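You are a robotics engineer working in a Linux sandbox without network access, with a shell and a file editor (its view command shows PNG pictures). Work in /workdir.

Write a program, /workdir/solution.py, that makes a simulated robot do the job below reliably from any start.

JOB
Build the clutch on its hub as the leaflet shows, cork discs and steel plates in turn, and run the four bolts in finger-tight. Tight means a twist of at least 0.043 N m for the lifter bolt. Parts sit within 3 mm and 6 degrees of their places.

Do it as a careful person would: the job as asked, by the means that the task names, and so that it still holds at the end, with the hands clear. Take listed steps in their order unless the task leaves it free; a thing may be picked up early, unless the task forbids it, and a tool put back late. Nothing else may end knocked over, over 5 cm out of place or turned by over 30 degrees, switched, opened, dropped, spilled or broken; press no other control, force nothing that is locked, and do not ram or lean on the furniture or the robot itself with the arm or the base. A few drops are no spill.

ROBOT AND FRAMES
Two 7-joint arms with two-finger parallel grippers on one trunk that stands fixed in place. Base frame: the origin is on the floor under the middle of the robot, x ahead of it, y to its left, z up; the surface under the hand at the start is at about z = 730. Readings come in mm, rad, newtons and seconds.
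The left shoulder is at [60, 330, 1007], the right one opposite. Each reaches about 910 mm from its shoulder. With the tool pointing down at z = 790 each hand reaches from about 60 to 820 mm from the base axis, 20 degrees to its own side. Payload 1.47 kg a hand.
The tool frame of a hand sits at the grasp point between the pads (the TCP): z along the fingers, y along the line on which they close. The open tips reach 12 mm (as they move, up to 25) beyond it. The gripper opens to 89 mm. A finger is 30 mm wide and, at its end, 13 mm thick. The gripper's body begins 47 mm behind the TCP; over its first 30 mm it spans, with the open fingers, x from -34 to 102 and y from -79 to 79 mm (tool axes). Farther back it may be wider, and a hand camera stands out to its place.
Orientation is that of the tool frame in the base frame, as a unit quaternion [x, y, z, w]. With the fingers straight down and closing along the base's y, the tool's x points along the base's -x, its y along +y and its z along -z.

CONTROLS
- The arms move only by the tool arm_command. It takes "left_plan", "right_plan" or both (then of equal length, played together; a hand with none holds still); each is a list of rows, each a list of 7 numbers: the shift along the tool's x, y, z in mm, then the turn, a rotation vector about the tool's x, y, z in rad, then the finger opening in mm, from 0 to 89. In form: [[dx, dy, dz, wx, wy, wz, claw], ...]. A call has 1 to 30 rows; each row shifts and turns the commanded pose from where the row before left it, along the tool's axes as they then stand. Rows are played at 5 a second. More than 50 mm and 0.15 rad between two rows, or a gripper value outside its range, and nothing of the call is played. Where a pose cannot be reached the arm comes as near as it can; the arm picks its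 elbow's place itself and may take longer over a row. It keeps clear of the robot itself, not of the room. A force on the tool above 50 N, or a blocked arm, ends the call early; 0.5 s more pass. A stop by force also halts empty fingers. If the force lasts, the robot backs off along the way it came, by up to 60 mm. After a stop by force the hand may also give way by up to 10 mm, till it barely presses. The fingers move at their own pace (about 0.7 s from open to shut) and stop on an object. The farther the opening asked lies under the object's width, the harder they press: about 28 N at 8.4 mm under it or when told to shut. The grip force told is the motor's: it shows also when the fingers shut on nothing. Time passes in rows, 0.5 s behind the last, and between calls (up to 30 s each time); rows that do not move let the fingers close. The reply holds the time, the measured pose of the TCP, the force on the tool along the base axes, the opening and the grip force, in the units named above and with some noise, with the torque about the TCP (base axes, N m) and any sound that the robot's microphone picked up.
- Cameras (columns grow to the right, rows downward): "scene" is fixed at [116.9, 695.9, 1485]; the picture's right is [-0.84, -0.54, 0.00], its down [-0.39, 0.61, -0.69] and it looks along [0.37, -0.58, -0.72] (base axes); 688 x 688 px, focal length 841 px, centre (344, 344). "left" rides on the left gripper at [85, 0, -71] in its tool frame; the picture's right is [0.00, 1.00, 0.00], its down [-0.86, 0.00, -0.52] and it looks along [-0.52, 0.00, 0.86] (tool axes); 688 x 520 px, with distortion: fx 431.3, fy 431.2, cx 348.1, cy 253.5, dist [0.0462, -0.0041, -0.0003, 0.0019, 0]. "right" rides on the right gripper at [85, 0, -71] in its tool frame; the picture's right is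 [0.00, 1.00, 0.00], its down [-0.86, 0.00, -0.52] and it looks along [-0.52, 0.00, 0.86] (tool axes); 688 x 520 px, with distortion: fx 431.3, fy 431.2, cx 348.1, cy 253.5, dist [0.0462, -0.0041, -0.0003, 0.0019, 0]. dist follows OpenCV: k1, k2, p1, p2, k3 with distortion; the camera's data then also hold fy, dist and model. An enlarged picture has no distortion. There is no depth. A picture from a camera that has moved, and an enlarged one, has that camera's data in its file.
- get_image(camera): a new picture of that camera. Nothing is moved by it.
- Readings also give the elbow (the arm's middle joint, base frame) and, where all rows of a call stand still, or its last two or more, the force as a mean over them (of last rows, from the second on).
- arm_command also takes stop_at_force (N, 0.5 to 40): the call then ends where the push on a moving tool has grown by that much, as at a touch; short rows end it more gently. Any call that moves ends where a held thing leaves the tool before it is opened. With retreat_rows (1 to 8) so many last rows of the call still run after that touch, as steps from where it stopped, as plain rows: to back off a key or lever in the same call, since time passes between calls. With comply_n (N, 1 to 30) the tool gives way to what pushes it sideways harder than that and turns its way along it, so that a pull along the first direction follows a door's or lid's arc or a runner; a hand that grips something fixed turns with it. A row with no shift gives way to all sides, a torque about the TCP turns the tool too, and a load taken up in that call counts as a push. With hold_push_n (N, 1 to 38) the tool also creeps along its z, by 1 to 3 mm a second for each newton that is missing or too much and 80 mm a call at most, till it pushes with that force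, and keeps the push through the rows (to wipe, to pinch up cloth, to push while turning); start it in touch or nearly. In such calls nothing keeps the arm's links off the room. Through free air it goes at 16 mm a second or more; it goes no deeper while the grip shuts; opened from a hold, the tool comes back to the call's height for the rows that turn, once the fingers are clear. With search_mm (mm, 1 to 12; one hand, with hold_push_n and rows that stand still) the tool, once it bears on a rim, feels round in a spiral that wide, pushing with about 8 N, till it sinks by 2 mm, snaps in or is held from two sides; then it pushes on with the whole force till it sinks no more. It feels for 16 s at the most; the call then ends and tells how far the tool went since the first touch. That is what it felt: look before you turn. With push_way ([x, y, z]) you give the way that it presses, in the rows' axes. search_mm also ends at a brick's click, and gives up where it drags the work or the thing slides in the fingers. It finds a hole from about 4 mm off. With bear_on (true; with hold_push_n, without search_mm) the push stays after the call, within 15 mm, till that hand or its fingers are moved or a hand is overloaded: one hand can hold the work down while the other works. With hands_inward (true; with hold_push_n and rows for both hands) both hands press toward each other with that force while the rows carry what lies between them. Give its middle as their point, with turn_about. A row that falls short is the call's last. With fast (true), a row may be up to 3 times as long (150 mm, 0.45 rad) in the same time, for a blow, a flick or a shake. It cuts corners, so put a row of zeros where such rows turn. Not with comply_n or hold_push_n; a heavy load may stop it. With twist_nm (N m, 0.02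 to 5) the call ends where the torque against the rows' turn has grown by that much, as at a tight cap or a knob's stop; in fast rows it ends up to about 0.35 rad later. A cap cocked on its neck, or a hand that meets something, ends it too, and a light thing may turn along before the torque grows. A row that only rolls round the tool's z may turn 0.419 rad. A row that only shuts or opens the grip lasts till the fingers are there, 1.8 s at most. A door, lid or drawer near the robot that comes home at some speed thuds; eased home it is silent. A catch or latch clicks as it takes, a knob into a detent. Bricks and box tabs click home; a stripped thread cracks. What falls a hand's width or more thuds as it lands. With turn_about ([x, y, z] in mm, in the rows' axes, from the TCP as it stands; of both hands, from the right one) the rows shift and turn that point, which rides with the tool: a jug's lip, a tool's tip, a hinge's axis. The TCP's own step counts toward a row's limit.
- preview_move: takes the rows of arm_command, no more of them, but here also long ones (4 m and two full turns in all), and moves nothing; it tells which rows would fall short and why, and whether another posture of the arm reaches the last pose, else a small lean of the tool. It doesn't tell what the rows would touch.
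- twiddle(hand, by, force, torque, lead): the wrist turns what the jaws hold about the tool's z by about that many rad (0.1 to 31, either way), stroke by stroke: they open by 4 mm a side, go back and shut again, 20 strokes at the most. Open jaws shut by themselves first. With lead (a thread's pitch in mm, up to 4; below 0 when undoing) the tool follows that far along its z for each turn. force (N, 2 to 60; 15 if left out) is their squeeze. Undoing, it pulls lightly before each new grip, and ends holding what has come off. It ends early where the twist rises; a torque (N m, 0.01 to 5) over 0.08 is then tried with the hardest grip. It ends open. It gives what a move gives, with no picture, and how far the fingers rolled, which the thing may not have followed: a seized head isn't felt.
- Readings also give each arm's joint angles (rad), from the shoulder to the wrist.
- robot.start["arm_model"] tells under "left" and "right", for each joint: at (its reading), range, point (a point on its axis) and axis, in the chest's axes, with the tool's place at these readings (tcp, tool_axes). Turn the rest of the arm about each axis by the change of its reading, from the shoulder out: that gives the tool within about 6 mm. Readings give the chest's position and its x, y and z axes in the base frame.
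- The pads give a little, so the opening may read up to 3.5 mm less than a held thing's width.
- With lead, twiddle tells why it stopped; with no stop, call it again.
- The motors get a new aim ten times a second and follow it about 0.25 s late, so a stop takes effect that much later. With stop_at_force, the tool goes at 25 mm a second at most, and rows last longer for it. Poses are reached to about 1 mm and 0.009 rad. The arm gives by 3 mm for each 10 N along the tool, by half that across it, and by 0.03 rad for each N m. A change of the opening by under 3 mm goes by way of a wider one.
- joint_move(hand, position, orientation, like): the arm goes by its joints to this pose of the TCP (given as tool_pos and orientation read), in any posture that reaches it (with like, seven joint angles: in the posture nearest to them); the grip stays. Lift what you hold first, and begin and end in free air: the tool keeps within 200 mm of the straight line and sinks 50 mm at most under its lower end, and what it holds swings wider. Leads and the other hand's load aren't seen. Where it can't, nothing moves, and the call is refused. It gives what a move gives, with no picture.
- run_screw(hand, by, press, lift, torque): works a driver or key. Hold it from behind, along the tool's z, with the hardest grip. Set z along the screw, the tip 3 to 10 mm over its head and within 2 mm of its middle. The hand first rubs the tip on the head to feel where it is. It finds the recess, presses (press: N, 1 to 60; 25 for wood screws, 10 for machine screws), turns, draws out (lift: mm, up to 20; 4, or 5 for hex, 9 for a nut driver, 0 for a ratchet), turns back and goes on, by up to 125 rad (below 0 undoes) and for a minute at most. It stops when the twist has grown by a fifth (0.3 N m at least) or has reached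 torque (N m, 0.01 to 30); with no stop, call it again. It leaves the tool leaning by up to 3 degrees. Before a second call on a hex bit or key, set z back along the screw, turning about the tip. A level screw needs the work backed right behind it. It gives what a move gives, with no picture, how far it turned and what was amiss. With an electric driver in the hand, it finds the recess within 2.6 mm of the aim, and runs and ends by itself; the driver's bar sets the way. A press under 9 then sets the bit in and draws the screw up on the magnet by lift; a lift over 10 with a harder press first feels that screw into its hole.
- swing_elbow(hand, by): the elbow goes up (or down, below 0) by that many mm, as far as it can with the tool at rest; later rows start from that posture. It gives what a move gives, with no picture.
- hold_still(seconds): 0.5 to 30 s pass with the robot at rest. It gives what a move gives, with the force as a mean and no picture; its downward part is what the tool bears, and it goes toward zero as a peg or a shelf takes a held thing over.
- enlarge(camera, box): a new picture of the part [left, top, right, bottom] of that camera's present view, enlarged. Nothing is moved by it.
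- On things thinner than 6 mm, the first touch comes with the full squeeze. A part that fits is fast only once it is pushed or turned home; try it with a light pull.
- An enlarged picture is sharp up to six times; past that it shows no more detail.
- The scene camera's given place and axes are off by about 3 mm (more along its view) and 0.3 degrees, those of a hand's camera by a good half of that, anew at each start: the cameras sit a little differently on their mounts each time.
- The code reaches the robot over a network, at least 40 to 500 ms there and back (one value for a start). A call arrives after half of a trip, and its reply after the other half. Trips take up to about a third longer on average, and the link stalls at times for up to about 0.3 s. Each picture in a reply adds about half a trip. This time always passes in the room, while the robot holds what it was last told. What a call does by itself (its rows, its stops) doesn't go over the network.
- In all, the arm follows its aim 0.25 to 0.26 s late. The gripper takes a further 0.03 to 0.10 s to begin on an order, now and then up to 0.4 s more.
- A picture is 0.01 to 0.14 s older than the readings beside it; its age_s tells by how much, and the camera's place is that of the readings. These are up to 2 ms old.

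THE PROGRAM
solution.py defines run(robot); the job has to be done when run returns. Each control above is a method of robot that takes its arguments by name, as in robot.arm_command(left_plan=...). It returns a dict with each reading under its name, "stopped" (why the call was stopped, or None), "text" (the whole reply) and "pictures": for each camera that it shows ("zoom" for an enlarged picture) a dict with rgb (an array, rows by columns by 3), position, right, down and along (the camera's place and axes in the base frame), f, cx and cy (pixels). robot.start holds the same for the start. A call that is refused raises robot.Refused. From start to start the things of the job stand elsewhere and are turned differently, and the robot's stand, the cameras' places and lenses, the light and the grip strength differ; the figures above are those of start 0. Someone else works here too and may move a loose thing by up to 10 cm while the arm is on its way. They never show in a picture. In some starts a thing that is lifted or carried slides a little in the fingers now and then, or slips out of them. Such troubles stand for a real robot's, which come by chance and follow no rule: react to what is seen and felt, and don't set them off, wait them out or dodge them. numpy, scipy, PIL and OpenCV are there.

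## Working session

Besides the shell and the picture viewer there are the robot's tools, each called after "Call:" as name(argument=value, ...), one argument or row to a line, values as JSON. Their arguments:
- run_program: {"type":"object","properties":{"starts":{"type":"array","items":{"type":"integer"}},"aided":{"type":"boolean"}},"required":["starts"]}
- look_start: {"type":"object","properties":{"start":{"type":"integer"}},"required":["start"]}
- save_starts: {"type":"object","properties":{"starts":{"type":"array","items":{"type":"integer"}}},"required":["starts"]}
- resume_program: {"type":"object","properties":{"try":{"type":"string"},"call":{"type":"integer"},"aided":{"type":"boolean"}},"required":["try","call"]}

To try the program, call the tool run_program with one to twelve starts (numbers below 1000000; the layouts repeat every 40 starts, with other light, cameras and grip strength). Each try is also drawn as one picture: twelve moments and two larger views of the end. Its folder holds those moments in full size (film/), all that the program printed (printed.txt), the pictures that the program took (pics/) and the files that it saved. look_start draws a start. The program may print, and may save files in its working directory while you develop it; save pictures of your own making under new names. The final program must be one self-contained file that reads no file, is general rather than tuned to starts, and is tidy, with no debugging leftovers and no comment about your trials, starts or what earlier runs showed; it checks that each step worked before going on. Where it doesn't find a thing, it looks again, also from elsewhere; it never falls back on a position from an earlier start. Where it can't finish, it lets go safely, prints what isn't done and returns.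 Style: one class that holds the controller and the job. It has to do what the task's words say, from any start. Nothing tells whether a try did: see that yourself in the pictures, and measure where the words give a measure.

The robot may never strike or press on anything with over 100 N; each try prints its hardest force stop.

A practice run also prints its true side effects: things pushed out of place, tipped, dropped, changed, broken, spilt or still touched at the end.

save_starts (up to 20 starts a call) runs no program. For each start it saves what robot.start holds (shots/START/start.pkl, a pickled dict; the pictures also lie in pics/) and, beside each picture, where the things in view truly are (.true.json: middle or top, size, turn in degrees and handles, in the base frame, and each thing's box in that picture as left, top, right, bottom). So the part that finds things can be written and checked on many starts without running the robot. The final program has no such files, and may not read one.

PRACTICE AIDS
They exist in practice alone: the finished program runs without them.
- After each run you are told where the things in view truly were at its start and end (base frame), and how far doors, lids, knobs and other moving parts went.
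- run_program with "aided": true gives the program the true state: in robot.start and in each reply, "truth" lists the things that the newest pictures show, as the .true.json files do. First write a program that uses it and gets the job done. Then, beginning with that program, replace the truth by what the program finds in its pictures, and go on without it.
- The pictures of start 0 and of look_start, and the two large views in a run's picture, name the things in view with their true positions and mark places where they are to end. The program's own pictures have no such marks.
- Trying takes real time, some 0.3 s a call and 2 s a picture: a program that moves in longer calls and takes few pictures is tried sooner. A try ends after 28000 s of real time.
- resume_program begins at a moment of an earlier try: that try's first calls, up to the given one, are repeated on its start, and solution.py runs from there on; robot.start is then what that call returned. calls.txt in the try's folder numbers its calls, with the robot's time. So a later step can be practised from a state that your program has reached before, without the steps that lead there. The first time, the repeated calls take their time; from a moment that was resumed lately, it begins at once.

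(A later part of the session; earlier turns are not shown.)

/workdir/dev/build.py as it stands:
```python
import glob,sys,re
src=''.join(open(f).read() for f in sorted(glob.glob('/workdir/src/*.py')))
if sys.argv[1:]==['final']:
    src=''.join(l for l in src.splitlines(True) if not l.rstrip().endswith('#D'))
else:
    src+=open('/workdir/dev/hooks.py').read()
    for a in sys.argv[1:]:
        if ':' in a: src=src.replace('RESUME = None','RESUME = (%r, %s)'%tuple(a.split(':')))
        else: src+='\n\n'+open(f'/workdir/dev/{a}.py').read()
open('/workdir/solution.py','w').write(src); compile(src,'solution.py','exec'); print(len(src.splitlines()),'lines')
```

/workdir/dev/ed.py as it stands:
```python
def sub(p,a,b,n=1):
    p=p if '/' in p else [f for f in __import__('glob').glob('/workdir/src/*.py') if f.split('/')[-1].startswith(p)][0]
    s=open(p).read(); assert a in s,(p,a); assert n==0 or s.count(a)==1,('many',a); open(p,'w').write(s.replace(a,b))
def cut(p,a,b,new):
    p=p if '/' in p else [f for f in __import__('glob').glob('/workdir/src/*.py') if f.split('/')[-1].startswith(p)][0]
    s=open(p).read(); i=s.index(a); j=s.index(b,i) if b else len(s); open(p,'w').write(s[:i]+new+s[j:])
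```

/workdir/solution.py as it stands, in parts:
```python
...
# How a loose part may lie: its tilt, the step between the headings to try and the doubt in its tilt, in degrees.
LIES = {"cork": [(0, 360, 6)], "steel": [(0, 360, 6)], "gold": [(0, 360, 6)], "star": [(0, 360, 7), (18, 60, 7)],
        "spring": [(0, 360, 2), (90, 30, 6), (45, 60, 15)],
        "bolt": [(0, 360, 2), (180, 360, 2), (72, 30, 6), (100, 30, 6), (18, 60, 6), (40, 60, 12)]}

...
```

```bash
cd /workdir; cat src/o_find.py src/q_job.py
```

```text
    # --------------------------------------------------------------- looking

    def covers_of(self, thing):
        return without([self.hub, *self.built, *self.loose], thing)

    def is_hidden(self, hand, tool, thing):
        """Whether the hub hides most of a thing from the camera of a hand at this pose."""
        camera = Record(pose=compose(tool, self.mount[hand]))
        return behind_things(skin(thing), camera, [self.hub, *self.built]).mean() > 0.6 and not self.is_on_hub(thing)

    def see_again(self, hand, thing, doubt):
        """Fits a thing anew where it is thought to be; tells whether it is there, as far as can be seen."""
        if self.is_hidden(hand, self.tool(hand), thing):
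            log('  blind')  #D
            return True
        view = self.look(hand, skin(thing), 5 + 2 * np.sqrt(doubt[0, 0]))
        found = fit(view, thing.kind, thing.pose, doubt, self.covers_of(thing))
        log('  again', desc(found), 'moved', change_between(thing.pose, found.pose)[:3])  #D
        if convincing(found):
            thing.pose, thing.doubt = found.pose, found.doubt + camera_doubt(view, found)
        else:
            thing.doubt = doubt + spread(1.5, 2, 6, 2)
        return convincing(found)

    def find_hub(self):
        """Looks over the bench for the hub; tells whether it is found."""
        for x, y in ((470, -110), (470, 130), (470, -290), (640, -110), (640, 130), (340, 0)):
            hand = self.hands_for((x, y))[0]
            if self.view_from(hand, np.array([x, y, TABLE]), OVERVIEW):
                for point in hub_hints(plan_of(self.look(hand), BASE_TOP + 15))[:3]:
                    view = self.look(hand, point, 95)
                    foot = on_level(view, project(view, point), BASE_TOP + FLANGE_TOP) - FLANGE_TOP * UP
                    hub = best_fit(view, "hub", [(foot, about_z(yaw)) for yaw in (0, -15, 15)], spread(5, 1, 0.3, 5))
                    log('hub', desc(hub))  #D
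                    if hub.score > LIKELY:
                        self.hub = hub
                        return True
        return False

    def see_hub(self, hand, view):
        """The hub and what is on it as this camera places them; while it is bare, the sighting is kept."""
        hub = self.hub
        if in_sight(view, skin(hub)).mean() > 0.6:
            found = fit(self.look(hand, skin(hub)), "hub", hub.pose, spread(2.5, 2, 0.3, 0.6), self.built)
            log('  hub', desc(found))  #D
            hub = found if found.score > LIKELY else hub
        if hub is not self.hub and not self.built:
            self.sightings.append((*hub.pose[0][:2], heading(hub.pose[1][:, 0]), pixels_per_mm(view, hub.pose[0]) ** 2))
            x, y, yaw = np.average(np.array(self.sightings)[:, :3], 0, [row[3] for row in self.sightings])
            self.hub.pose = (np.array([x, y, BASE_TOP]), about_z(yaw))
        shift = compose(hub.pose, inverse(self.hub.pose))
        return [hub] + [Record(kind=part.kind, pose=compose(shift, part.pose)) for part in self.built]

    def map_bench(self, plan):
        """Adds to the map of the bench, and from it finds the edge by the wall and the foot of the leaflet."""
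        ground = opened(plan.wood | plan.yellow | plan.green | plan.blue, 4).astype(np.uint8)
        outlines = cv2.findContours(ground, cv2.RETR_EXTERNAL, cv2.CHAIN_APPROX_SIMPLE)[0]
        cv2.drawContours(self.bench, [line for line in outlines if cv2.contourArea(line) > 2000], -1, 1, cv2.FILLED)
        offset = GRID - self.hub.pose[0][:2]
        inside = ((offset > WORK_AREA[0]) & (offset < WORK_AREA[1])).all(-1)
        rows, columns = ((self.bench * inside).sum(axis) > 40 for axis in (1, 0))
        self.bench_edge = min([self.bench_edge, *GRID[0, columns, 1]])
        beyond = np.cumsum(opened(self.bench == 0, 16) & (offset[..., 0] > 265), 0) > 0
        self.area = cv2.erode(np.uint8(np.outer(rows, columns) & ~beyond), disc(8)) > 0
        feet = GRID[beyond.argmax(0), np.arange(GRID.shape[1])][beyond.any(0) & inside.any(0)][::7]
        self.leaflet = np.array([(x + 8 + 0.4 * z, y, TABLE + z, 12) for x, y in feet for z in range(0, 300, 15)
                                 if x < self.hub.pose[0][0] + WORK_AREA[1][0] - 40]).reshape(-1, 4)

    def note(self, hand, point, kinds, fixed):
        """Looks closely at a hint, and lists the part that is there if it is a new one."""
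        view = self.look(hand, point, SHAPES[kinds[0]].radius + 18)
        floor = BASE_TOP if over_base(self.hub, point) or kinds[0] not in SLIM else TABLE + 3
        found = recognise(view, point, kinds, floor, fixed + (self.loose if kinds == ROUND else []))
        log('  hint', kinds[0], point[:2], 'proof %.2f' % found.proof, desc(found))  #D
        if not convincing(found, 0.17 if found.kind == "star" else 0.06):
            return
        wide = found.kind in ROUND
        taken = [middle(other) for other in self.loose + fixed[1:] if (other.kind in ROUND) == wide]
        taken += [] if wide else [to_world(fixed[0].pose, (*screw, 3)) for screw in SCREWS]
        apart = norm(project(view, np.reshape(taken, (-1, 3))) - project(view, middle(found)))
        if (apart > (3 if wide else 8) * pixels_per_mm(view, point)).all():
            found.doubt, found.failures = found.doubt + camera_doubt(view, found), 0
            self.loose.append(found)
            log('NEW', desc(found))  #D

    def take_stock(self, hand, centre, reach):
        """Brings the list of loose parts up to date, as far as the camera sees them round a point."""
        view, near_hub = self.look(hand), norm((self.hub.pose[0] - centre)[:2]) < reach + 70
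        fixed = self.see_hub(hand, view) if near_hub else [self.hub, *self.built]
        from_above = view.pose[1][2, 2] < -0.75
        if from_above:
            self.map_bench(plan_of(view, TABLE))
        for thing in list(self.loose):
            points = skin(thing)
            shown = (in_sight(view, points) & ~behind_things(points, view, fixed)).mean()
            if shown > 0.6 and norm((middle(thing) - centre)[:2]) < reach:
                if not self.see_again(hand, thing, thing.doubt + camera_doubt(view, thing)) and shown > 0.8:
                    self.loose = without(self.loose, thing)
                    log('GONE', desc(thing))  #D
        plan = plan_of(view, PART_LEVEL)
        if from_above:
            self.ground = np.where(plan.shown, ground_in(plan, fixed + self.loose), self.ground)
        allowed = self.area & (norm(GRID - centre[:2]) < reach) & (cv2.erode(np.uint8(plan.shown), disc(6)) > 0)
        unseen = allowed & (cv2.erode(np.uint8(plan.shown), disc(20)) > 0) & from_above
        for _ in range(12):
            hints = round_hints(plan, fixed + self.loose, unseen)
            if not hints:
                break
            unseen &= ~footprint(hints[0], 8)
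            self.note(hand, hints[0], ROUND, fixed)
        if self.lacks("star"):
            for point in star_hints(plan, allowed & ~explained_by(plan, fixed + self.of_kind("gold"), 6))[:2]:
                self.note(hand, point, ("star",), fixed)
        for kind in filter(self.lacks, SLIM):
            for point in patch_hints(plan, fixed + self.loose, allowed, kind)[:8]:
                self.note(hand, point, (kind,), fixed)

    def inspect(self, point, distance, slopes=(90, 75, 62), bearings=range(0, 360, 45)):
        """Takes stock round a point with whichever camera can get there."""
        for hand in self.hands_for(point):
            if self.view_from(hand, point, distance, slopes, bearings):
                log('inspect', hand, point, distance, slopes)  #D
                self.take_stock(hand, point, 0.6 * distance)
                return

    def stations(self):
        """Points that cover the work area, those on the right of the hub first."""
        offsets = [(-20, -110), (205, -110), (205, -345), (-20, -345), (-20, 125), (205, 125), (205, 360), (-20, 360)]
        return [np.r_[self.hub.pose[0][:2] + offset, TABLE] for offset in offsets]

    def peek_under(self, bearing):
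        """Takes stock of what lies under the hub's flange on one side."""
        point = self.hub.pose[0] + 25 * spoke(float(bearing)) + 8 * UP
        self.inspect(point, 210, (33, 40), (bearing, bearing - 20, bearing + 20))

    def survey(self):
        for point in self.stations():
            self.inspect(point, OVERVIEW)
        for bearing in (135, 225, 315, 45):
            self.peek_under(bearing)

    def of_kind(self, kind):
        return [thing for thing in self.loose if thing.kind == kind]

    def lacks(self, kind):
        """Whether fewer parts of a kind are known than are still to be fitted."""
        return len(self.of_kind(kind)) < sum(name == kind for name, _ in STEPS[len(self.built):])

    def search(self, kind, count):
        """Looks round, and again from elsewhere, till so many parts of a kind are known; tells whether they are."""
        looks = [partial(self.inspect, self.hub.pose[0], 300)]
        looks += [partial(self.peek_under, bearing) for bearing in range(0, 360, 60) if kind in SLIM]
        looks += [partial(self.inspect, point, distance, slopes)
                  for distance, slopes in ((OVERVIEW, (90, 75)), (320, (58, 70))) for point in self.stations()]
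        while looks and len(self.of_kind(kind)) < count:
            looks.pop(0)()
        return len(self.of_kind(kind)) >= count

    # --------------------------------------------------------- clearing a way

    def free_spots(self, radius, near):
        """Places with room for a part, best first: on the boards, and for a small part well between their ribs."""
        free = self.area & ~footprint(np.vstack([skin(thing) for thing in [self.hub, *self.loose]]), 6)
        even = cv2.morphologyEx(np.float32(self.ground), cv2.MORPH_GRADIENT, disc(CELL)) == 0
        room, flat = (CELL * cv2.distanceTransform(np.uint8(mask), cv2.DIST_L2, 3) for mask in (free, even))
        cost = (norm(GRID - near[:2]) / 100 + 3 * (norm(GRID - self.hub.pose[0][:2]) < radius + 180)
                + np.maximum(0, radius + 50 - room) / 10 + 3 * (self.ground == TABLE)
                + np.maximum(0, 26 - flat) / 4 * (radius < 40))
        fits = room > radius + 15
        spots = GRID[fits][np.argsort(cost[fits])]
        while len(spots):
            yield spots[0]
            spots = spots[norm(spots - spots[0]) > 55]

    def parking_poses(self, hand):
        """Poses that hold the load over free spots, as nearly as may be the way it will rest there."""
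        load, obstacles = self.load[hand], self.obstacles(hand)

        def unrest(lean):
            axes = hand_axes(0, lean) @ load.held[1]
            tip = tipping(load.kind, axes)
            rest = turn(tip) @ axes
            return norm(tip) + 0.15 * (abs(rest[2, 2]) < 0.8) + 2 * is_overturned(load.kind, rest)

        axes = hand_axes(0, min(range(-55 if load.kind == "star" else -30, 56), key=unrest))
        tip = tipping(load.kind, axes @ load.held[1])
        axes = turn(tip * (norm(tip) < 0.2)) @ axes
        height = TABLE + 3 - self.lowest(hand, (np.zeros(3), axes), BODY_SPARE)
        for spot in self.free_spots(SHAPES[load.kind].radius, (self.aim[hand][0] + self.hub.pose[0]) / 2):
            poses = [compose((np.r_[spot, height], about_z(yaw)), (-axes @ load.held[0] * [1, 1, 0], axes))
                     for yaw in range(0, 360, 30)]
            strains = [(self.strain(hand, pose, obstacles, 0.5), pose) for pose in poses
                       if self.room(pose, obstacles, load.width + 9, floor=RIB_TOP) > 5]
            strains = [(strain, pose) for strain, pose in strains if strain is not None]
            yield from (pose for _, pose in sorted(strains, key=itemgetter(0)))

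    def let_go_at(self, hand, tool):
        """The load as it will rest once it is let go at a pose of the tool."""
        load = self.load[hand]
        origin, axes = compose(tool, load.held)
        centre = UP * SHAPES[load.kind].height / 2
        rest = turn(tipping(load.kind, axes)) @ axes
        origin = origin + axes @ centre - rest @ centre
        origin[2] = min(self.lowest(hand, tool), RIB_TOP) - (SURFACES[load.kind] @ rest[2]).min()
        return Record(kind=load.kind, pose=(origin, rest), failures=0, doubt=spread(2, 3, 5, 3))

    def is_handy(self, thing):
        """Whether a thing can be taken with ease from where it lies straight to the hub."""
        return thing.kind not in SLIM or self.best_grip(thing, 6) is not None

    def park(self, hand):
        """Sets the load down on a free spot of the bench, or failing that where it is."""
        opening = self.load[hand].width + 9
        handy = (pose for pose in islice(self.parking_poses(hand), 60) if self.is_handy(self.let_go_at(hand, pose)))
        any(self.travel(hand, (position + 18 * UP, axes)) or self.has_lost(hand)
            for position, axes in islice(chain(handy, self.parking_poses(hand)), 6))
        if self.holds(hand):
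            self.shift(hand, (TABLE - 1 - self.lowest(hand, self.aim[hand], BODY_SPARE)) * UP, 1.5, stop_at_force=2.5)
        thing = self.let_go_at(hand, self.tool(hand))
        log('PARKED', desc(thing), 'z', self.aim[hand][1][:, 2], self.holds(hand))  #D
        self.let_go(hand, opening)
        self.shift(hand, 30 * UP, 6)
        if thing.kind == "bolt" and not stands(thing):
            self.inspect(middle(thing), CLOSE_VIEW)
        else:
            self.loose.append(thing)

    def in_way_of(self, shove, thing):
        """The other loose parts that the hand or the thing would meet in a shove."""
        stops, path = stops_of(shove), middle(thing) + np.outer(np.linspace(0, shove.length, 12), shove.way)
        near = [other for other in without(self.loose, thing) if norm(middle(other) - path[6]) < 250]
        return [other for other in near if cdist(path, skin(other)).min() < SHAPES[thing.kind].radius + 3
                or any(self.room(stop, balls(skin(other), 0), shove.opening, floor=0) < 1.5 for stop in stops)]

    def steps_round(self, thing):
        """Balls along the ribs, the boards' edges and the wall, which a thing near them cannot be pushed over."""
        floor = max(skin(thing)[:, 2].min(), np.median(self.ground[cells_of(skin(thing))]))
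        steps = (self.ground > floor + 3.5) | (GRID[..., 1] < self.bench_edge)
        places = GRID[steps & (norm(GRID - middle(thing)[:2]) < 110)]
        return balls(np.c_[places, np.full(len(places), floor + 5)], 7)

    def best_shove(self, thing):
        """The shove that suits a thing best, with its hand and the parts that are to be moved first, or None."""
        fixed = self.surroundings(*self.loose)
        near = fixed[norm(fixed[:, :3] - middle(thing)) < 260]
        least, best = 9 if thing.kind in SLIM and len(self.built) == LAST_CORK else np.inf, None
        shoves = shoves_for(thing, np.vstack([near, self.steps_round(thing)]), self.hub)
        most_rise = max(3, np.ptp(skin(thing)[:, 2]) - 4)
        for shove in sorted(shoves, key=attrgetter("cost")):
< truncated lines 251-334 >
...op_at_force=10)
        self.shift(hand, 45 * UP, 6)
        if self.holds(hand):
            self.see_load(hand, spread(2, 1.5, 3, 4))
        return True

    def rake_out(self, thing):
        """One go at raking a thing out with the teeth of a cork disc, or at moving what is in the way of that."""
        log('RAKE', desc(thing), 'rel', middle(thing) - self.hub.pose[0])  #D
        plan = self.search("cork", 1) and self.best_rake(thing, self.of_kind("cork")[0])
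        if not plan:
            thing.failures += 4
        elif plan.blockers:
            self.move_aside(min(plan.blockers, key=self.effort))
        else:
            self.setbacks = [(other_than(plan.hand), "cork")] * 3
            hand = self.fetch("cork")
            raked = hand and self.rake(hand, plan.path)
            if hand:
                self.park(hand)
            if raked or hand == plan.hand:
                self.tried.append((plan.path[0], np.eye(3)))
            counts = {kind: len(self.of_kind(kind)) for kind in SLIM if raked}
            self.loose = [other for other in self.loose if not (other.kind in counts and is_swept(other, plan.path))]
            for kind, count in counts.items():
                self.search(kind, count)

    def move_aside(self, thing):
        hand = self.take(thing)
        if hand:
            self.park(hand)

    def clear_hub(self):
        """Frees the small parts by the hub that no grip reaches, while a cork disc is left to rake with."""
        for kind in SLIM:
            self.search(kind, len(POSTS))
        for _ in range(24):
            stuck = (thing for thing in sorted(self.loose, key=attrgetter("failures"))
                     if self.is_sheltered(thing) and thing.failures < 12 and not self.best_grip(thing))
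            thing = next(stuck, None)
            if thing is None:
                return
            log('STUCK', desc(thing), thing.failures, 'rel', middle(thing) - self.hub.pose[0])  #D
            (self.move_aside if thing.failures < 4 else self.rake_out)(thing)

    # --------------------------------------------------------------- fetching

    def off_axis(self, thing):
        return norm((middle(thing) - self.hub.pose[0])[:2])

    def is_sheltered(self, thing):
        return thing.kind in SLIM and self.off_axis(thing) < CORK_TEETH + 12

    def look_at(self, thing):
        """Takes stock close to a thing; tells whether it is still there."""
        place = middle(thing)
        if thing.kind in SLIM and self.off_axis(thing) < FLANGE + 6 and self.height_of(thing) < FLANGE_TOP:
            self.peek_under(heading(place - self.hub.pose[0]))
        else:
            self.inspect(place, CLOSE_VIEW)
        if any(other is thing for other in self.loose):
            return True
        if not any(norm(middle(other) - place) < 40 for other in self.of_kind(thing.kind)):
            self.inspect(place, OVERVIEW)
        return False

    def see_side_up(self, star):
        """Looks at the star plate at a slant, which shows whether the boss of its bearing is up, as it has to be."""
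        away = heading(middle(star) - self.hub.pose[0])
        for hand in self.hands_for(middle(star)):
            if self.view_from(hand, middle(star), 200, (52, 60), away + np.array([0, 45, -45, 90, -90, 180])):
                view, poses = self.look(hand, skin(star)), (star.pose, overturned(star.pose))
                found = best_fit(view, "star", poses, star.doubt + camera_doubt(view, star), self.covers_of(star))
                log('SIDE', desc(found))  #D
                star.pose = found.pose if convincing(found) else star.pose
                return

    def is_on_hub(self, thing):
        return self.height_of(thing) > FLANGE_TOP - 2

    def stuck_on_hub(self, kind):
        """The parts of a kind that seemed to sit badly on the hub, but do not come off it."""
        return [thing for thing in self.of_kind(kind) if self.is_on_hub(thing) and thing.failures > 2]

    def effort(self, thing):
        """How hard a part is to take; one that is left on the hub comes before all others."""
        covered = any(lies_on(other, thing) for other in self.loose)
        covering = any(lies_on(thing, other) for other in self.loose)
        return (8 * covered - 3 * covering - 1000 * self.is_on_hub(thing) + thing.failures + 2 * (not stands(thing))
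                + max(self.off_axis(thing) / 200, (80 - self.off_axis(thing)) / 4))

    def top_of_pile(self, thing):
        for _ in range(4):
            thing = next((other for other in self.loose if lies_on(other, thing)), thing)
        return thing

    def take(self, wanted):
        """One go at a part or at what is in its way, by a grip or a shove; gives the hand that holds it, or None."""
        if not self.look_at(wanted):
            return None
        thing = self.top_of_pile(wanted)
        if thing.kind == "star":
            self.see_side_up(thing)
        grip = self.best_grip(thing)
        patience = 2 if grip and self.clash(compose(thing.pose, grip.local), grip.opening) > 2 else 4
        hindered = thing.kind not in ROUND and thing.failures % patience == patience - 1
        shove = self.best_shove(thing) if grip is None or hindered else None
        if shove: log(*shove.note)  #D
        if shove and not shove.blockers:
            self.shove(thing, shove)
            return None
        if shove:
            thing = min(shove.blockers, key=self.effort)
            grip = self.best_grip(thing) if self.look_at(thing) else None
        elif grip is None and thing is not wanted:
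            thing, grip = wanted, self.best_grip(wanted)
        thing.failures += 1 if grip else 4
        if not grip: log('NO GRIP', desc(thing), 'rel', middle(thing) - self.hub.pose[0])  #D
        if not (grip and self.pick_up(thing, grip)):
            return None
        self.load[grip.hand].final = grip.final
        return grip.hand

    def fetch(self, kind):
        """Picks up a part of a kind so that it can be fitted; gives the hand that holds it, or None."""
        for _ in range(30):
            if self.stuck_on_hub(kind) or not self.search(kind, 1):
                break
            hand = self.take(min(self.of_kind(kind), key=self.effort))
            if hand and self.load[hand].kind == kind and self.load[hand].final:
                return hand
            if hand:
                self.park(hand)
        return None

    # --------------------------------------------------------------- building

    def see_on_hub(self, hand, kind, place):
        """The part that has been let go over a place, with its pose taken against the hub, or None."""
        if not self.view_from(hand, self.hub.pose[0] + DRUM_TOP * UP, 220, (62, 72, 52)):
            return None
        points = skin(self.hub)
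        view = self.look(hand, points[points[:, 2] > BASE_TOP + 15], 10)
        seat = Record(kind=kind, pose=compose(self.hub.pose, place))
        hub = fit(view, "hub", self.hub.pose, spread(1.5, 1.5, 0.3, 0.3), [seat, *self.built])
        mouth = DRUM_TOP if kind in RINGS else POST_TOP
        level = [(place[0] + rise * UP, place[1]) for rise in np.arange(0, mouth + 4 - place[0][2], 6)]
        level += [overturned(place)] * (kind == "star")
        found = best_fit(view, kind, [compose(hub.pose, pose) for pose in level], spread(1, 3, 4, 2), [hub],
                         kind == "spring")
        if found.score < 0.55 and kind != "spring":
            askew = [compose(hub.pose, (8 * way + (mouth - 25 * tilt) * UP, turn(tilt * np.cross(UP, way))))
                     for way in spoke(np.arange(0.0, 360, 45)) for tilt in (0.24, 0)]
            hung = best_fit(view, kind, askew, spread(2.5, 2.5, 5, 3), [hub], True)
            found = hung if hung.score > found.score + 0.1 else found
        log('RESULT', desc(found), to_local(hub.pose, found.pose[0]), 'for', place[0], 'hub %.2f' % hub.score)  #D
        found.pose, found.failures = compose(self.hub.pose, compose(inverse(hub.pose), found.pose)), 0
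        return found if found.score > LIKELY else None

    def misfit(self, part, place):
        """How far a part is from its place: sideways and upward in mm, tilt and twist in degrees."""
        offset, axes = compose(inverse(compose(self.hub.pose, place)), part.pose)
        twist = 0 if part.kind in SLIM else wrap(heading(axes[:, 0]), SHAPES[part.kind].period)
        return np.array([norm(offset[:2]), offset[2], degrees_between(axes[:, 2], UP), twist])

    def settle(self, hand, part, twist):
        """Presses lightly on both sides of a disc or plate on the drum, centres it and turns it back by its twist.

        One finger meets its high side first and draws it outward, off the rim of the drum.
        """
        self.set_claw(hand, 85)
        astray = (part.pose[0] - self.hub.pose[0]) * [1, 1, 0] * (self.off_axis(part) > 4)
        high = heading(-astray if astray.any() else -part.pose[1][:, 2])
        obstacles, over = self.obstacles(hand), self.hub.pose[0] + astray + (POST_TOP + tip_reach(85)) * UP
        poses = [(over, hand_axes(high + side + aside, 0)) for aside, side in product((0, 25, -25), (90, -90))]
        if any(self.travel(hand, pose) for pose in poses if self.strain(hand, pose, obstacles) is not None):
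            self.shift(hand, (self.height_of(part) - POST_TOP) * UP, 2, stop_at_force=3)
            x, y, _ = 0.5 * spoke(high) @ self.aim[hand][1]
            rolls = [np.radians(twist) / 4] * 4 if abs(twist) > 2.5 else [0.04, -0.04, -0.04, 0.04]
            rows = [(0, 0, 0)] * 4 * int(astray.any()) + [(2 * x, 2 * y, 0)] * min(16, round(norm(astray)))
            rows += [(x, y, 0)] * 3 + [(0, 0, roll) for roll in rolls] + [(-x, -y, 0)] * 3
            self.play(hand, [[dx, dy, 0, 0, 0, roll, 85] for dx, dy, roll in rows], hold_push_n=3)
            self.shift(hand, (over[2] - self.aim[hand][0][2]) * UP, 5)

    def seat(self, hand, kind, place):
        """Checks the part that has been let go and helps it down; tells whether it is in its place."""
        for attempt in range(7):
            part = self.see_on_hub(hand, kind, place) or self.see_on_hub(hand, kind, place)
            if part is None:
                return False
            miss = self.misfit(part, place)
            if (abs(miss) < (2.4, 6 if miss[1] < 0 and kind not in RINGS else 2.2, 4.5, 4.5)).all():
                self.built.append(part)
                return True
            log('MISFIT', miss)  #D
            if miss[1] < -2.2 and kind in RINGS:
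                return False
            if kind not in RINGS or miss[0] > 16 or attempt == 6:
                break
            self.settle(hand, part, miss[3])
        self.take_back(part)
        return False

    def take_back(self, part):
        """Lists a part that sits badly on the hub among the loose ones, so that it is the next to be picked up."""
        part.doubt = spread(1.5, 1.5, 2, 2)
        self.loose.append(part)

    def tighten(self, hand, place):
        """Runs in the bolt that has been let go in its post; tells whether it is there."""
        bolt = Record(kind="bolt", pose=compose(self.hub.pose, place), seen=False, failures=0)
        self.built.append(bolt)
        for worker in (hand, hand, other_than(hand)):
            self.make_way_for(worker)
            bolt.tight = self.run_in(worker, bolt)
            if bolt.tight:
                break
            if not stands(bolt, 10):
                self.take_back(self.built.pop())
                return False
        if not bolt.seen:
            self.built.pop()
        return bolt.seen

    def secure(self, hand, kind, place):
        return self.tighten(hand, place) if kind == "bolt" else self.seat(hand, kind, place)

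    def deliver(self, hand, position):
        """One go at fitting the load; tells whether it is in its place."""
        kind, turned = self.load[hand].kind, self.put_on(hand, position)
        if turned is None and self.holds(hand):
            self.setbacks.append((hand, kind))
            self.park(hand)
            return False
        spot = to_world(self.tool(hand), self.load[hand].held[0])
        if self.has_lost(hand): log('LOST', kind, spot, 'rel', spot - self.hub.pose[0])  #D
        self.let_go(hand, self.load[hand].width + (16 if kind == "star" else RELEASE))
        self.shift(hand, 35 * UP, 8)
        over_hub = turned is not None and norm((spot - self.hub.pose[0])[:2]) < FLANGE
        if over_hub and self.secure(hand, kind, turned):
            return True
        self.inspect(np.r_[spot[:2], TABLE], 330)
        return False

    def add_part(self, kind, position):
        """Fetches a part and fits it; tells whether it is in its place."""
        for _ in range(10):
            hand, stuck = self.fetch(kind), self.stuck_on_hub(kind)
            self.loose = without(self.loose, *stuck)
            if hand:
                done = self.deliver(hand, position)
            elif stuck:
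                log('STUCK ON HUB', desc(stuck[0]))  #D
                done = self.secure(self.hands_for(self.hub.pose[0])[0], kind, (np.array(position), np.eye(3)))
            else:
                return False
            if done:
                return True
        return False

    def build(self):
        """Builds the clutch; gives what is not done, or None."""
        for hand in HANDS:
            self.swing_to(hand, self.ready_pose(hand), self.posture(hand, self.ready_pose(hand)))
            self.set_claw(hand, WIDE_OPEN)
            self.calibrate(hand)
        if not self.find_hub():
            return "the hub was not found, so nothing is built"
        self.survey()
        for t in sorted(self.loose, key=attrgetter('kind')): log('LOOSE', middle(t), desc(t))  #D
        return self.follow_leaflet()

    def follow_leaflet(self):
        for number, (kind, position) in list(enumerate(STEPS))[len(self.built):]:
            log('STEP', number, kind, self.state['t'], 'cpu %.0f wall %.0f' % (_time.process_time(), wall()), _WAIT)  #D
            if number == LAST_CORK:
                self.clear_hub()
            if not self.add_part(kind, position):
                return "these parts are not fitted: " + ", ".join(NAMES[name] for name, _ in STEPS[number:])
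        slack = sum(part.kind == "bolt" and not part.tight for part in self.built)
        return f"{slack} of the bolts did not come tight" if slack else None

    def work(self):
        """Does the job, then empties the hands and takes them clear."""
        try:
            undone = self.build()
        except self.robot.Refused as refusal:
            undone = f"the work was broken off with {len(self.built)} of {len(STEPS)} parts fitted ({refusal})"
        for hand in HANDS:
            if self.load[hand]:
                self.park(hand)
            self.rest(hand)
        print(f"Not done: {undone}." if undone else "The clutch is built and its four bolts are finger-tight.")


def run(robot):
    Clutch(robot).work()
```

```bash
cd /workdir/dev; timeout 60 python3 -u - <<'EOF'
from ed import *
sub('f_hint','''LIES = {"cork": [(0, 360, 6)], "steel": [(0, 360, 6)], "gold": [(0, 360, 6)], "star": [(0, 360, 7), (18, 60, 7)],
        "spring": [(0, 360, 2), (90, 30, 6), (45, 60, 15)],
''','''LIES = {"cork": [(0, 360, 6)], "steel": [(0, 360, 6)], "gold": [(0, 360, 6)],
        "star": [(0, 360, 7), (18, 60, 7), (180, 360, 7)], "spring": [(0, 360, 2), (90, 30, 6), (45, 60, 15)],
''')
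EOF
cd /workdir; python3 dev/build.py; python3 -c "import ast;ast.parse(open('solution.py').read())"; tail -5 solution.py; cat src/c_fit.py | sed -n 150,299p
```

```text
2445 lines
                    self.__dict__.update(_pk.loads(_zlib.decompress(keep) if keep[0] == 0x78 else keep))
                for h in HANDS:
                    if norm(self.aim[h][0] - self.measured(h)[0]) > 3: self.aim[h] = self.measured(h)
    Clutch.call, Clutch.picture, Clutch.__init__ = call2, picture2, init2
_hook()
    shift = np.clip(0.5 * (before - after) / (before - 2 * here + after - 1e-6), -0.5, 0.5)
    return offsets[1 + best] + shift * step, edge_worth(peaks[rows, best])


def moved(pose, change):
    return pose[0] + change[:3], turn(change[3:]) @ pose[1]


def change_between(start, end):
    return np.r_[end[0] - start[0], turn_of(end[1] @ start[1].T)]


def spread(across, upward, tilt, twist):
    """Covariance of a pose from deviations in mm and degrees."""
    return np.diag(np.r_[across, across, upward, np.radians([tilt, tilt, twist])] ** 2)


def pixels_per_mm(view, point):
    return view.focal / max(to_local(view.pose, point)[2], 20.0)


def camera_doubt(view, thing):
    """How far a camera that is not quite where it should be may misplace a thing."""
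    error = 0.6 + 0.005 * norm(view.pose[0] - thing.pose[0])
    return spread(error, error, 1.2, 1.2)


def search_pose(view, kind, pose, doubt, covers, round_only):
    """Random search, coarse to fine, for the pose whose edges lie on the most contrast."""
    random = np.random.default_rng(0)
    root = np.linalg.cholesky(doubt)
    for scale in (1.0, 0.4, 0.15):
        points, tangents = outline(view, kind, pose, covers, round_only)
        if len(points) < 12:
            break
        pixels, normals, slopes = edge_frames(view, points, tangents, pose[0])
        slopes = slopes @ root * scale
        reach = min(3 * norm(slopes).max(), 120)
        if reach < 2.5:
            break
        step = max(0.7, reach / 22)
        offsets, contrast = edge_profiles(view, pixels, normals, reach, step)
        worth = edge_worth(contrast) + 0.25 * np.minimum(contrast, 1)
        worth[:, [0, -1]] = 0
        grid = np.mgrid[-3:3:41j, -3:3:41j].reshape(2, -1).T @ np.linalg.svd(slopes, False)[2][:2]
        trials, rows = np.vstack([grid, random.normal(size=(2000, 6))]), np.arange(len(points))
        for jitter in (0.3, 0.18, 0.1, 0.05, 0):
            columns = np.rint((trials @ slopes.T - offsets[0]) / step).astype(int)
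            scores = worth[rows, np.clip(columns, 0, len(offsets) - 1)].mean(1)
            elite = trials[np.argsort(0.004 * (trials ** 2).sum(1) - scores)[:25]]
            trials = np.vstack([elite, np.repeat(elite, 24, 0) + jitter * random.normal(size=(600, 6))])
        pose = moved(pose, root @ elite[0] * scale)
    return pose


def share_met(view, pixels, normals, met):
    """The share of edges that the picture shows running the right way, in the direction where it is least."""
    ways = 1.2 * np.stack([normals, normals[:, ::-1] * [1, -1]], 1)
    across, along = norm(sample(log_image(view, 1.6), pixels[:, None] + ways)
                         - sample(log_image(view, 1.6), pixels[:, None] - ways)).T
    met = met * np.exp(-(np.arctan2(along, across) / 0.6) ** 4)
    shares = np.linalg.solve(normals.T @ normals + 1e-3 * np.eye(2), normals.T @ (normals * met[:, None]))
    return np.linalg.eigvals(shares).real.min() * min(1, len(met) / 30)


def thread_in(view, centre, axis, length, width):
    """Points of a patch along an axis, and how clearly the ripple of a bolt's thread shows round each."""
    along, across = np.meshgrid(np.arange(-length, length, 0.2), np.arange(-width, width, 0.2))
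    patch = centre + along[..., None] * axis + across[..., None] * unit(np.cross(axis, view.pose[0] - centre))
    light = cv2.blur(sample(log_image(view), project(view, patch)).mean(-1), (1, 4))
    ripple = np.tanh((light - cv2.blur(light, (5, 1))) / 0.012)[..., None]
    phases = 2 * np.pi * along[..., None] * np.linspace(0.88, 1.18, 6)
    waves = (cv2.blur(ripple * wave(phases), (41, 1), borderType=cv2.BORDER_CONSTANT) for wave in (np.cos, np.sin))
    return patch, cv2.blur(np.hypot(*waves).max(-1), (9, 17))


def thread_credit(view, pose):
    """What a bolt's fit gains if its thread shows where the shank should be."""
    strength = thread_in(view, to_world(pose, SHANK * UP), pose[1][:, 2], 6, 2)[1]
    return np.clip(2 * (strength[10, 30] - 0.28), 0, 0.25)


def ring_by_colour(view, pose, covers):
    """Whether the ring that a view shows at a pose is of cork or of steel."""
    band = to_world(pose, circle(45.7, 60)[0] + 2.5 * UP)
    red, green, _ = sample(log_image(view), project(view, band)).T
    shown = in_sight(view, band) & ~behind_things(band, view, covers)
    return "cork" if (shown * np.sign(red - green - 0.17)).sum() > 0 else "steel"


def polish_pose(view, kind, pose, prior, doubt, covers, round_only=False):
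    """Robust least squares on the nearest edges; the score is the share of edges that are met."""
    weight = np.linalg.inv(doubt)
    fine = 0.5 + 0.12 * pixels_per_mm(view, pose[0])
    for reach in fine * np.array([3.0, 2.2, 1.6, 1.6]):
        points, tangents = outline(view, kind, pose, covers, round_only)
        if len(points) < 12:
            return Record(kind=kind, pose=pose, doubt=doubt, score=0.0, proof=0.0)
        pixels, normals, slopes = edge_frames(view, points, tangents, pose[0])
        offsets, trust = nearest_edges(view, pixels, normals, reach)
        change, strayed = np.zeros(6), change_between(prior, pose)
        for _ in range(4):
            misses = offsets - slopes @ change
            weights = trust / (1 + (misses / (0.4 * reach)) ** 2) ** 2 / (1.5 * fine) ** 2
            system = slopes.T @ (slopes * weights[:, None]) + weight
            change = np.linalg.solve(system, slopes.T @ (weights * offsets) - weight @ strayed)
        pose = moved(pose, change)
    right_colour = kind not in RINGS or kind == ring_by_colour(view, pose, covers)
    met = trust * np.exp(-0.5 * (misses / fine) ** 2) * right_colour
    credit = thread_credit(view, pose) if kind == "bolt" else 0
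    return Record(kind=kind, pose=pose, doubt=np.linalg.inv(system), score=credit + met.sum() / max(len(met), 30),
                  proof=credit + share_met(view, pixels + offsets[:, None] * normals, normals, met))


def best_twist(view, kind, pose, covers):
    """The turn about a shape's own axis at which its edges fit best."""
    period = SHAPES[kind].period
    reach = 1 + 0.6 * pixels_per_mm(view, pose[0])
    best = (-1.0, pose)
    for angle in np.arange(24) * period / 24 - period / 2:
        trial = (pose[0], pose[1] @ about_z(angle))
        points, tangents = outline(view, kind, trial, covers)
        if len(points) >= 12:
            offsets, trust = nearest_edges(view, *edge_frames(view, points, tangents, pose[0])[:2], reach)
            score = (trust * np.exp(-(offsets / reach) ** 2)).mean()
            if score > best[0]:
                best = (score, trial)
    return best[1]


def fit(view, kind, pose, doubt, covers=(), any_twist=False):
    """The thing of this kind that the view shows near a pose."""
    found = search_pose(view, kind, pose, doubt, covers, any_twist)
    if any_twist:
        rough = polish_pose(view, kind, found, pose, doubt, covers, True)
        if rough.score < 0.6 * LIKELY:
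            return rough
        twisted = best_twist(view, kind, rough.pose, covers)
        pose = (pose[0], pose[1] @ rough.pose[1].T @ twisted[1])
        found = search_pose(view, kind, twisted, 2 * rough.doubt + spread(0.4, 0.6, 1, 1), covers, False)
    return polish_pose(view, kind, found, pose, doubt, covers)


def best_fit(view, kind, poses, doubt, covers=(), any_twist=False):
    return max((fit(view, kind, pose, doubt, covers, any_twist) for pose in poses), key=attrgetter("score"))


def convincing(found, extra=0.0):
    """Whether a fit is good enough; a bolt has so few edges that it has to prove more."""
    return found.score > LIKELY + extra and (found.kind != "bolt" or found.proof > 0.3 + extra)
```

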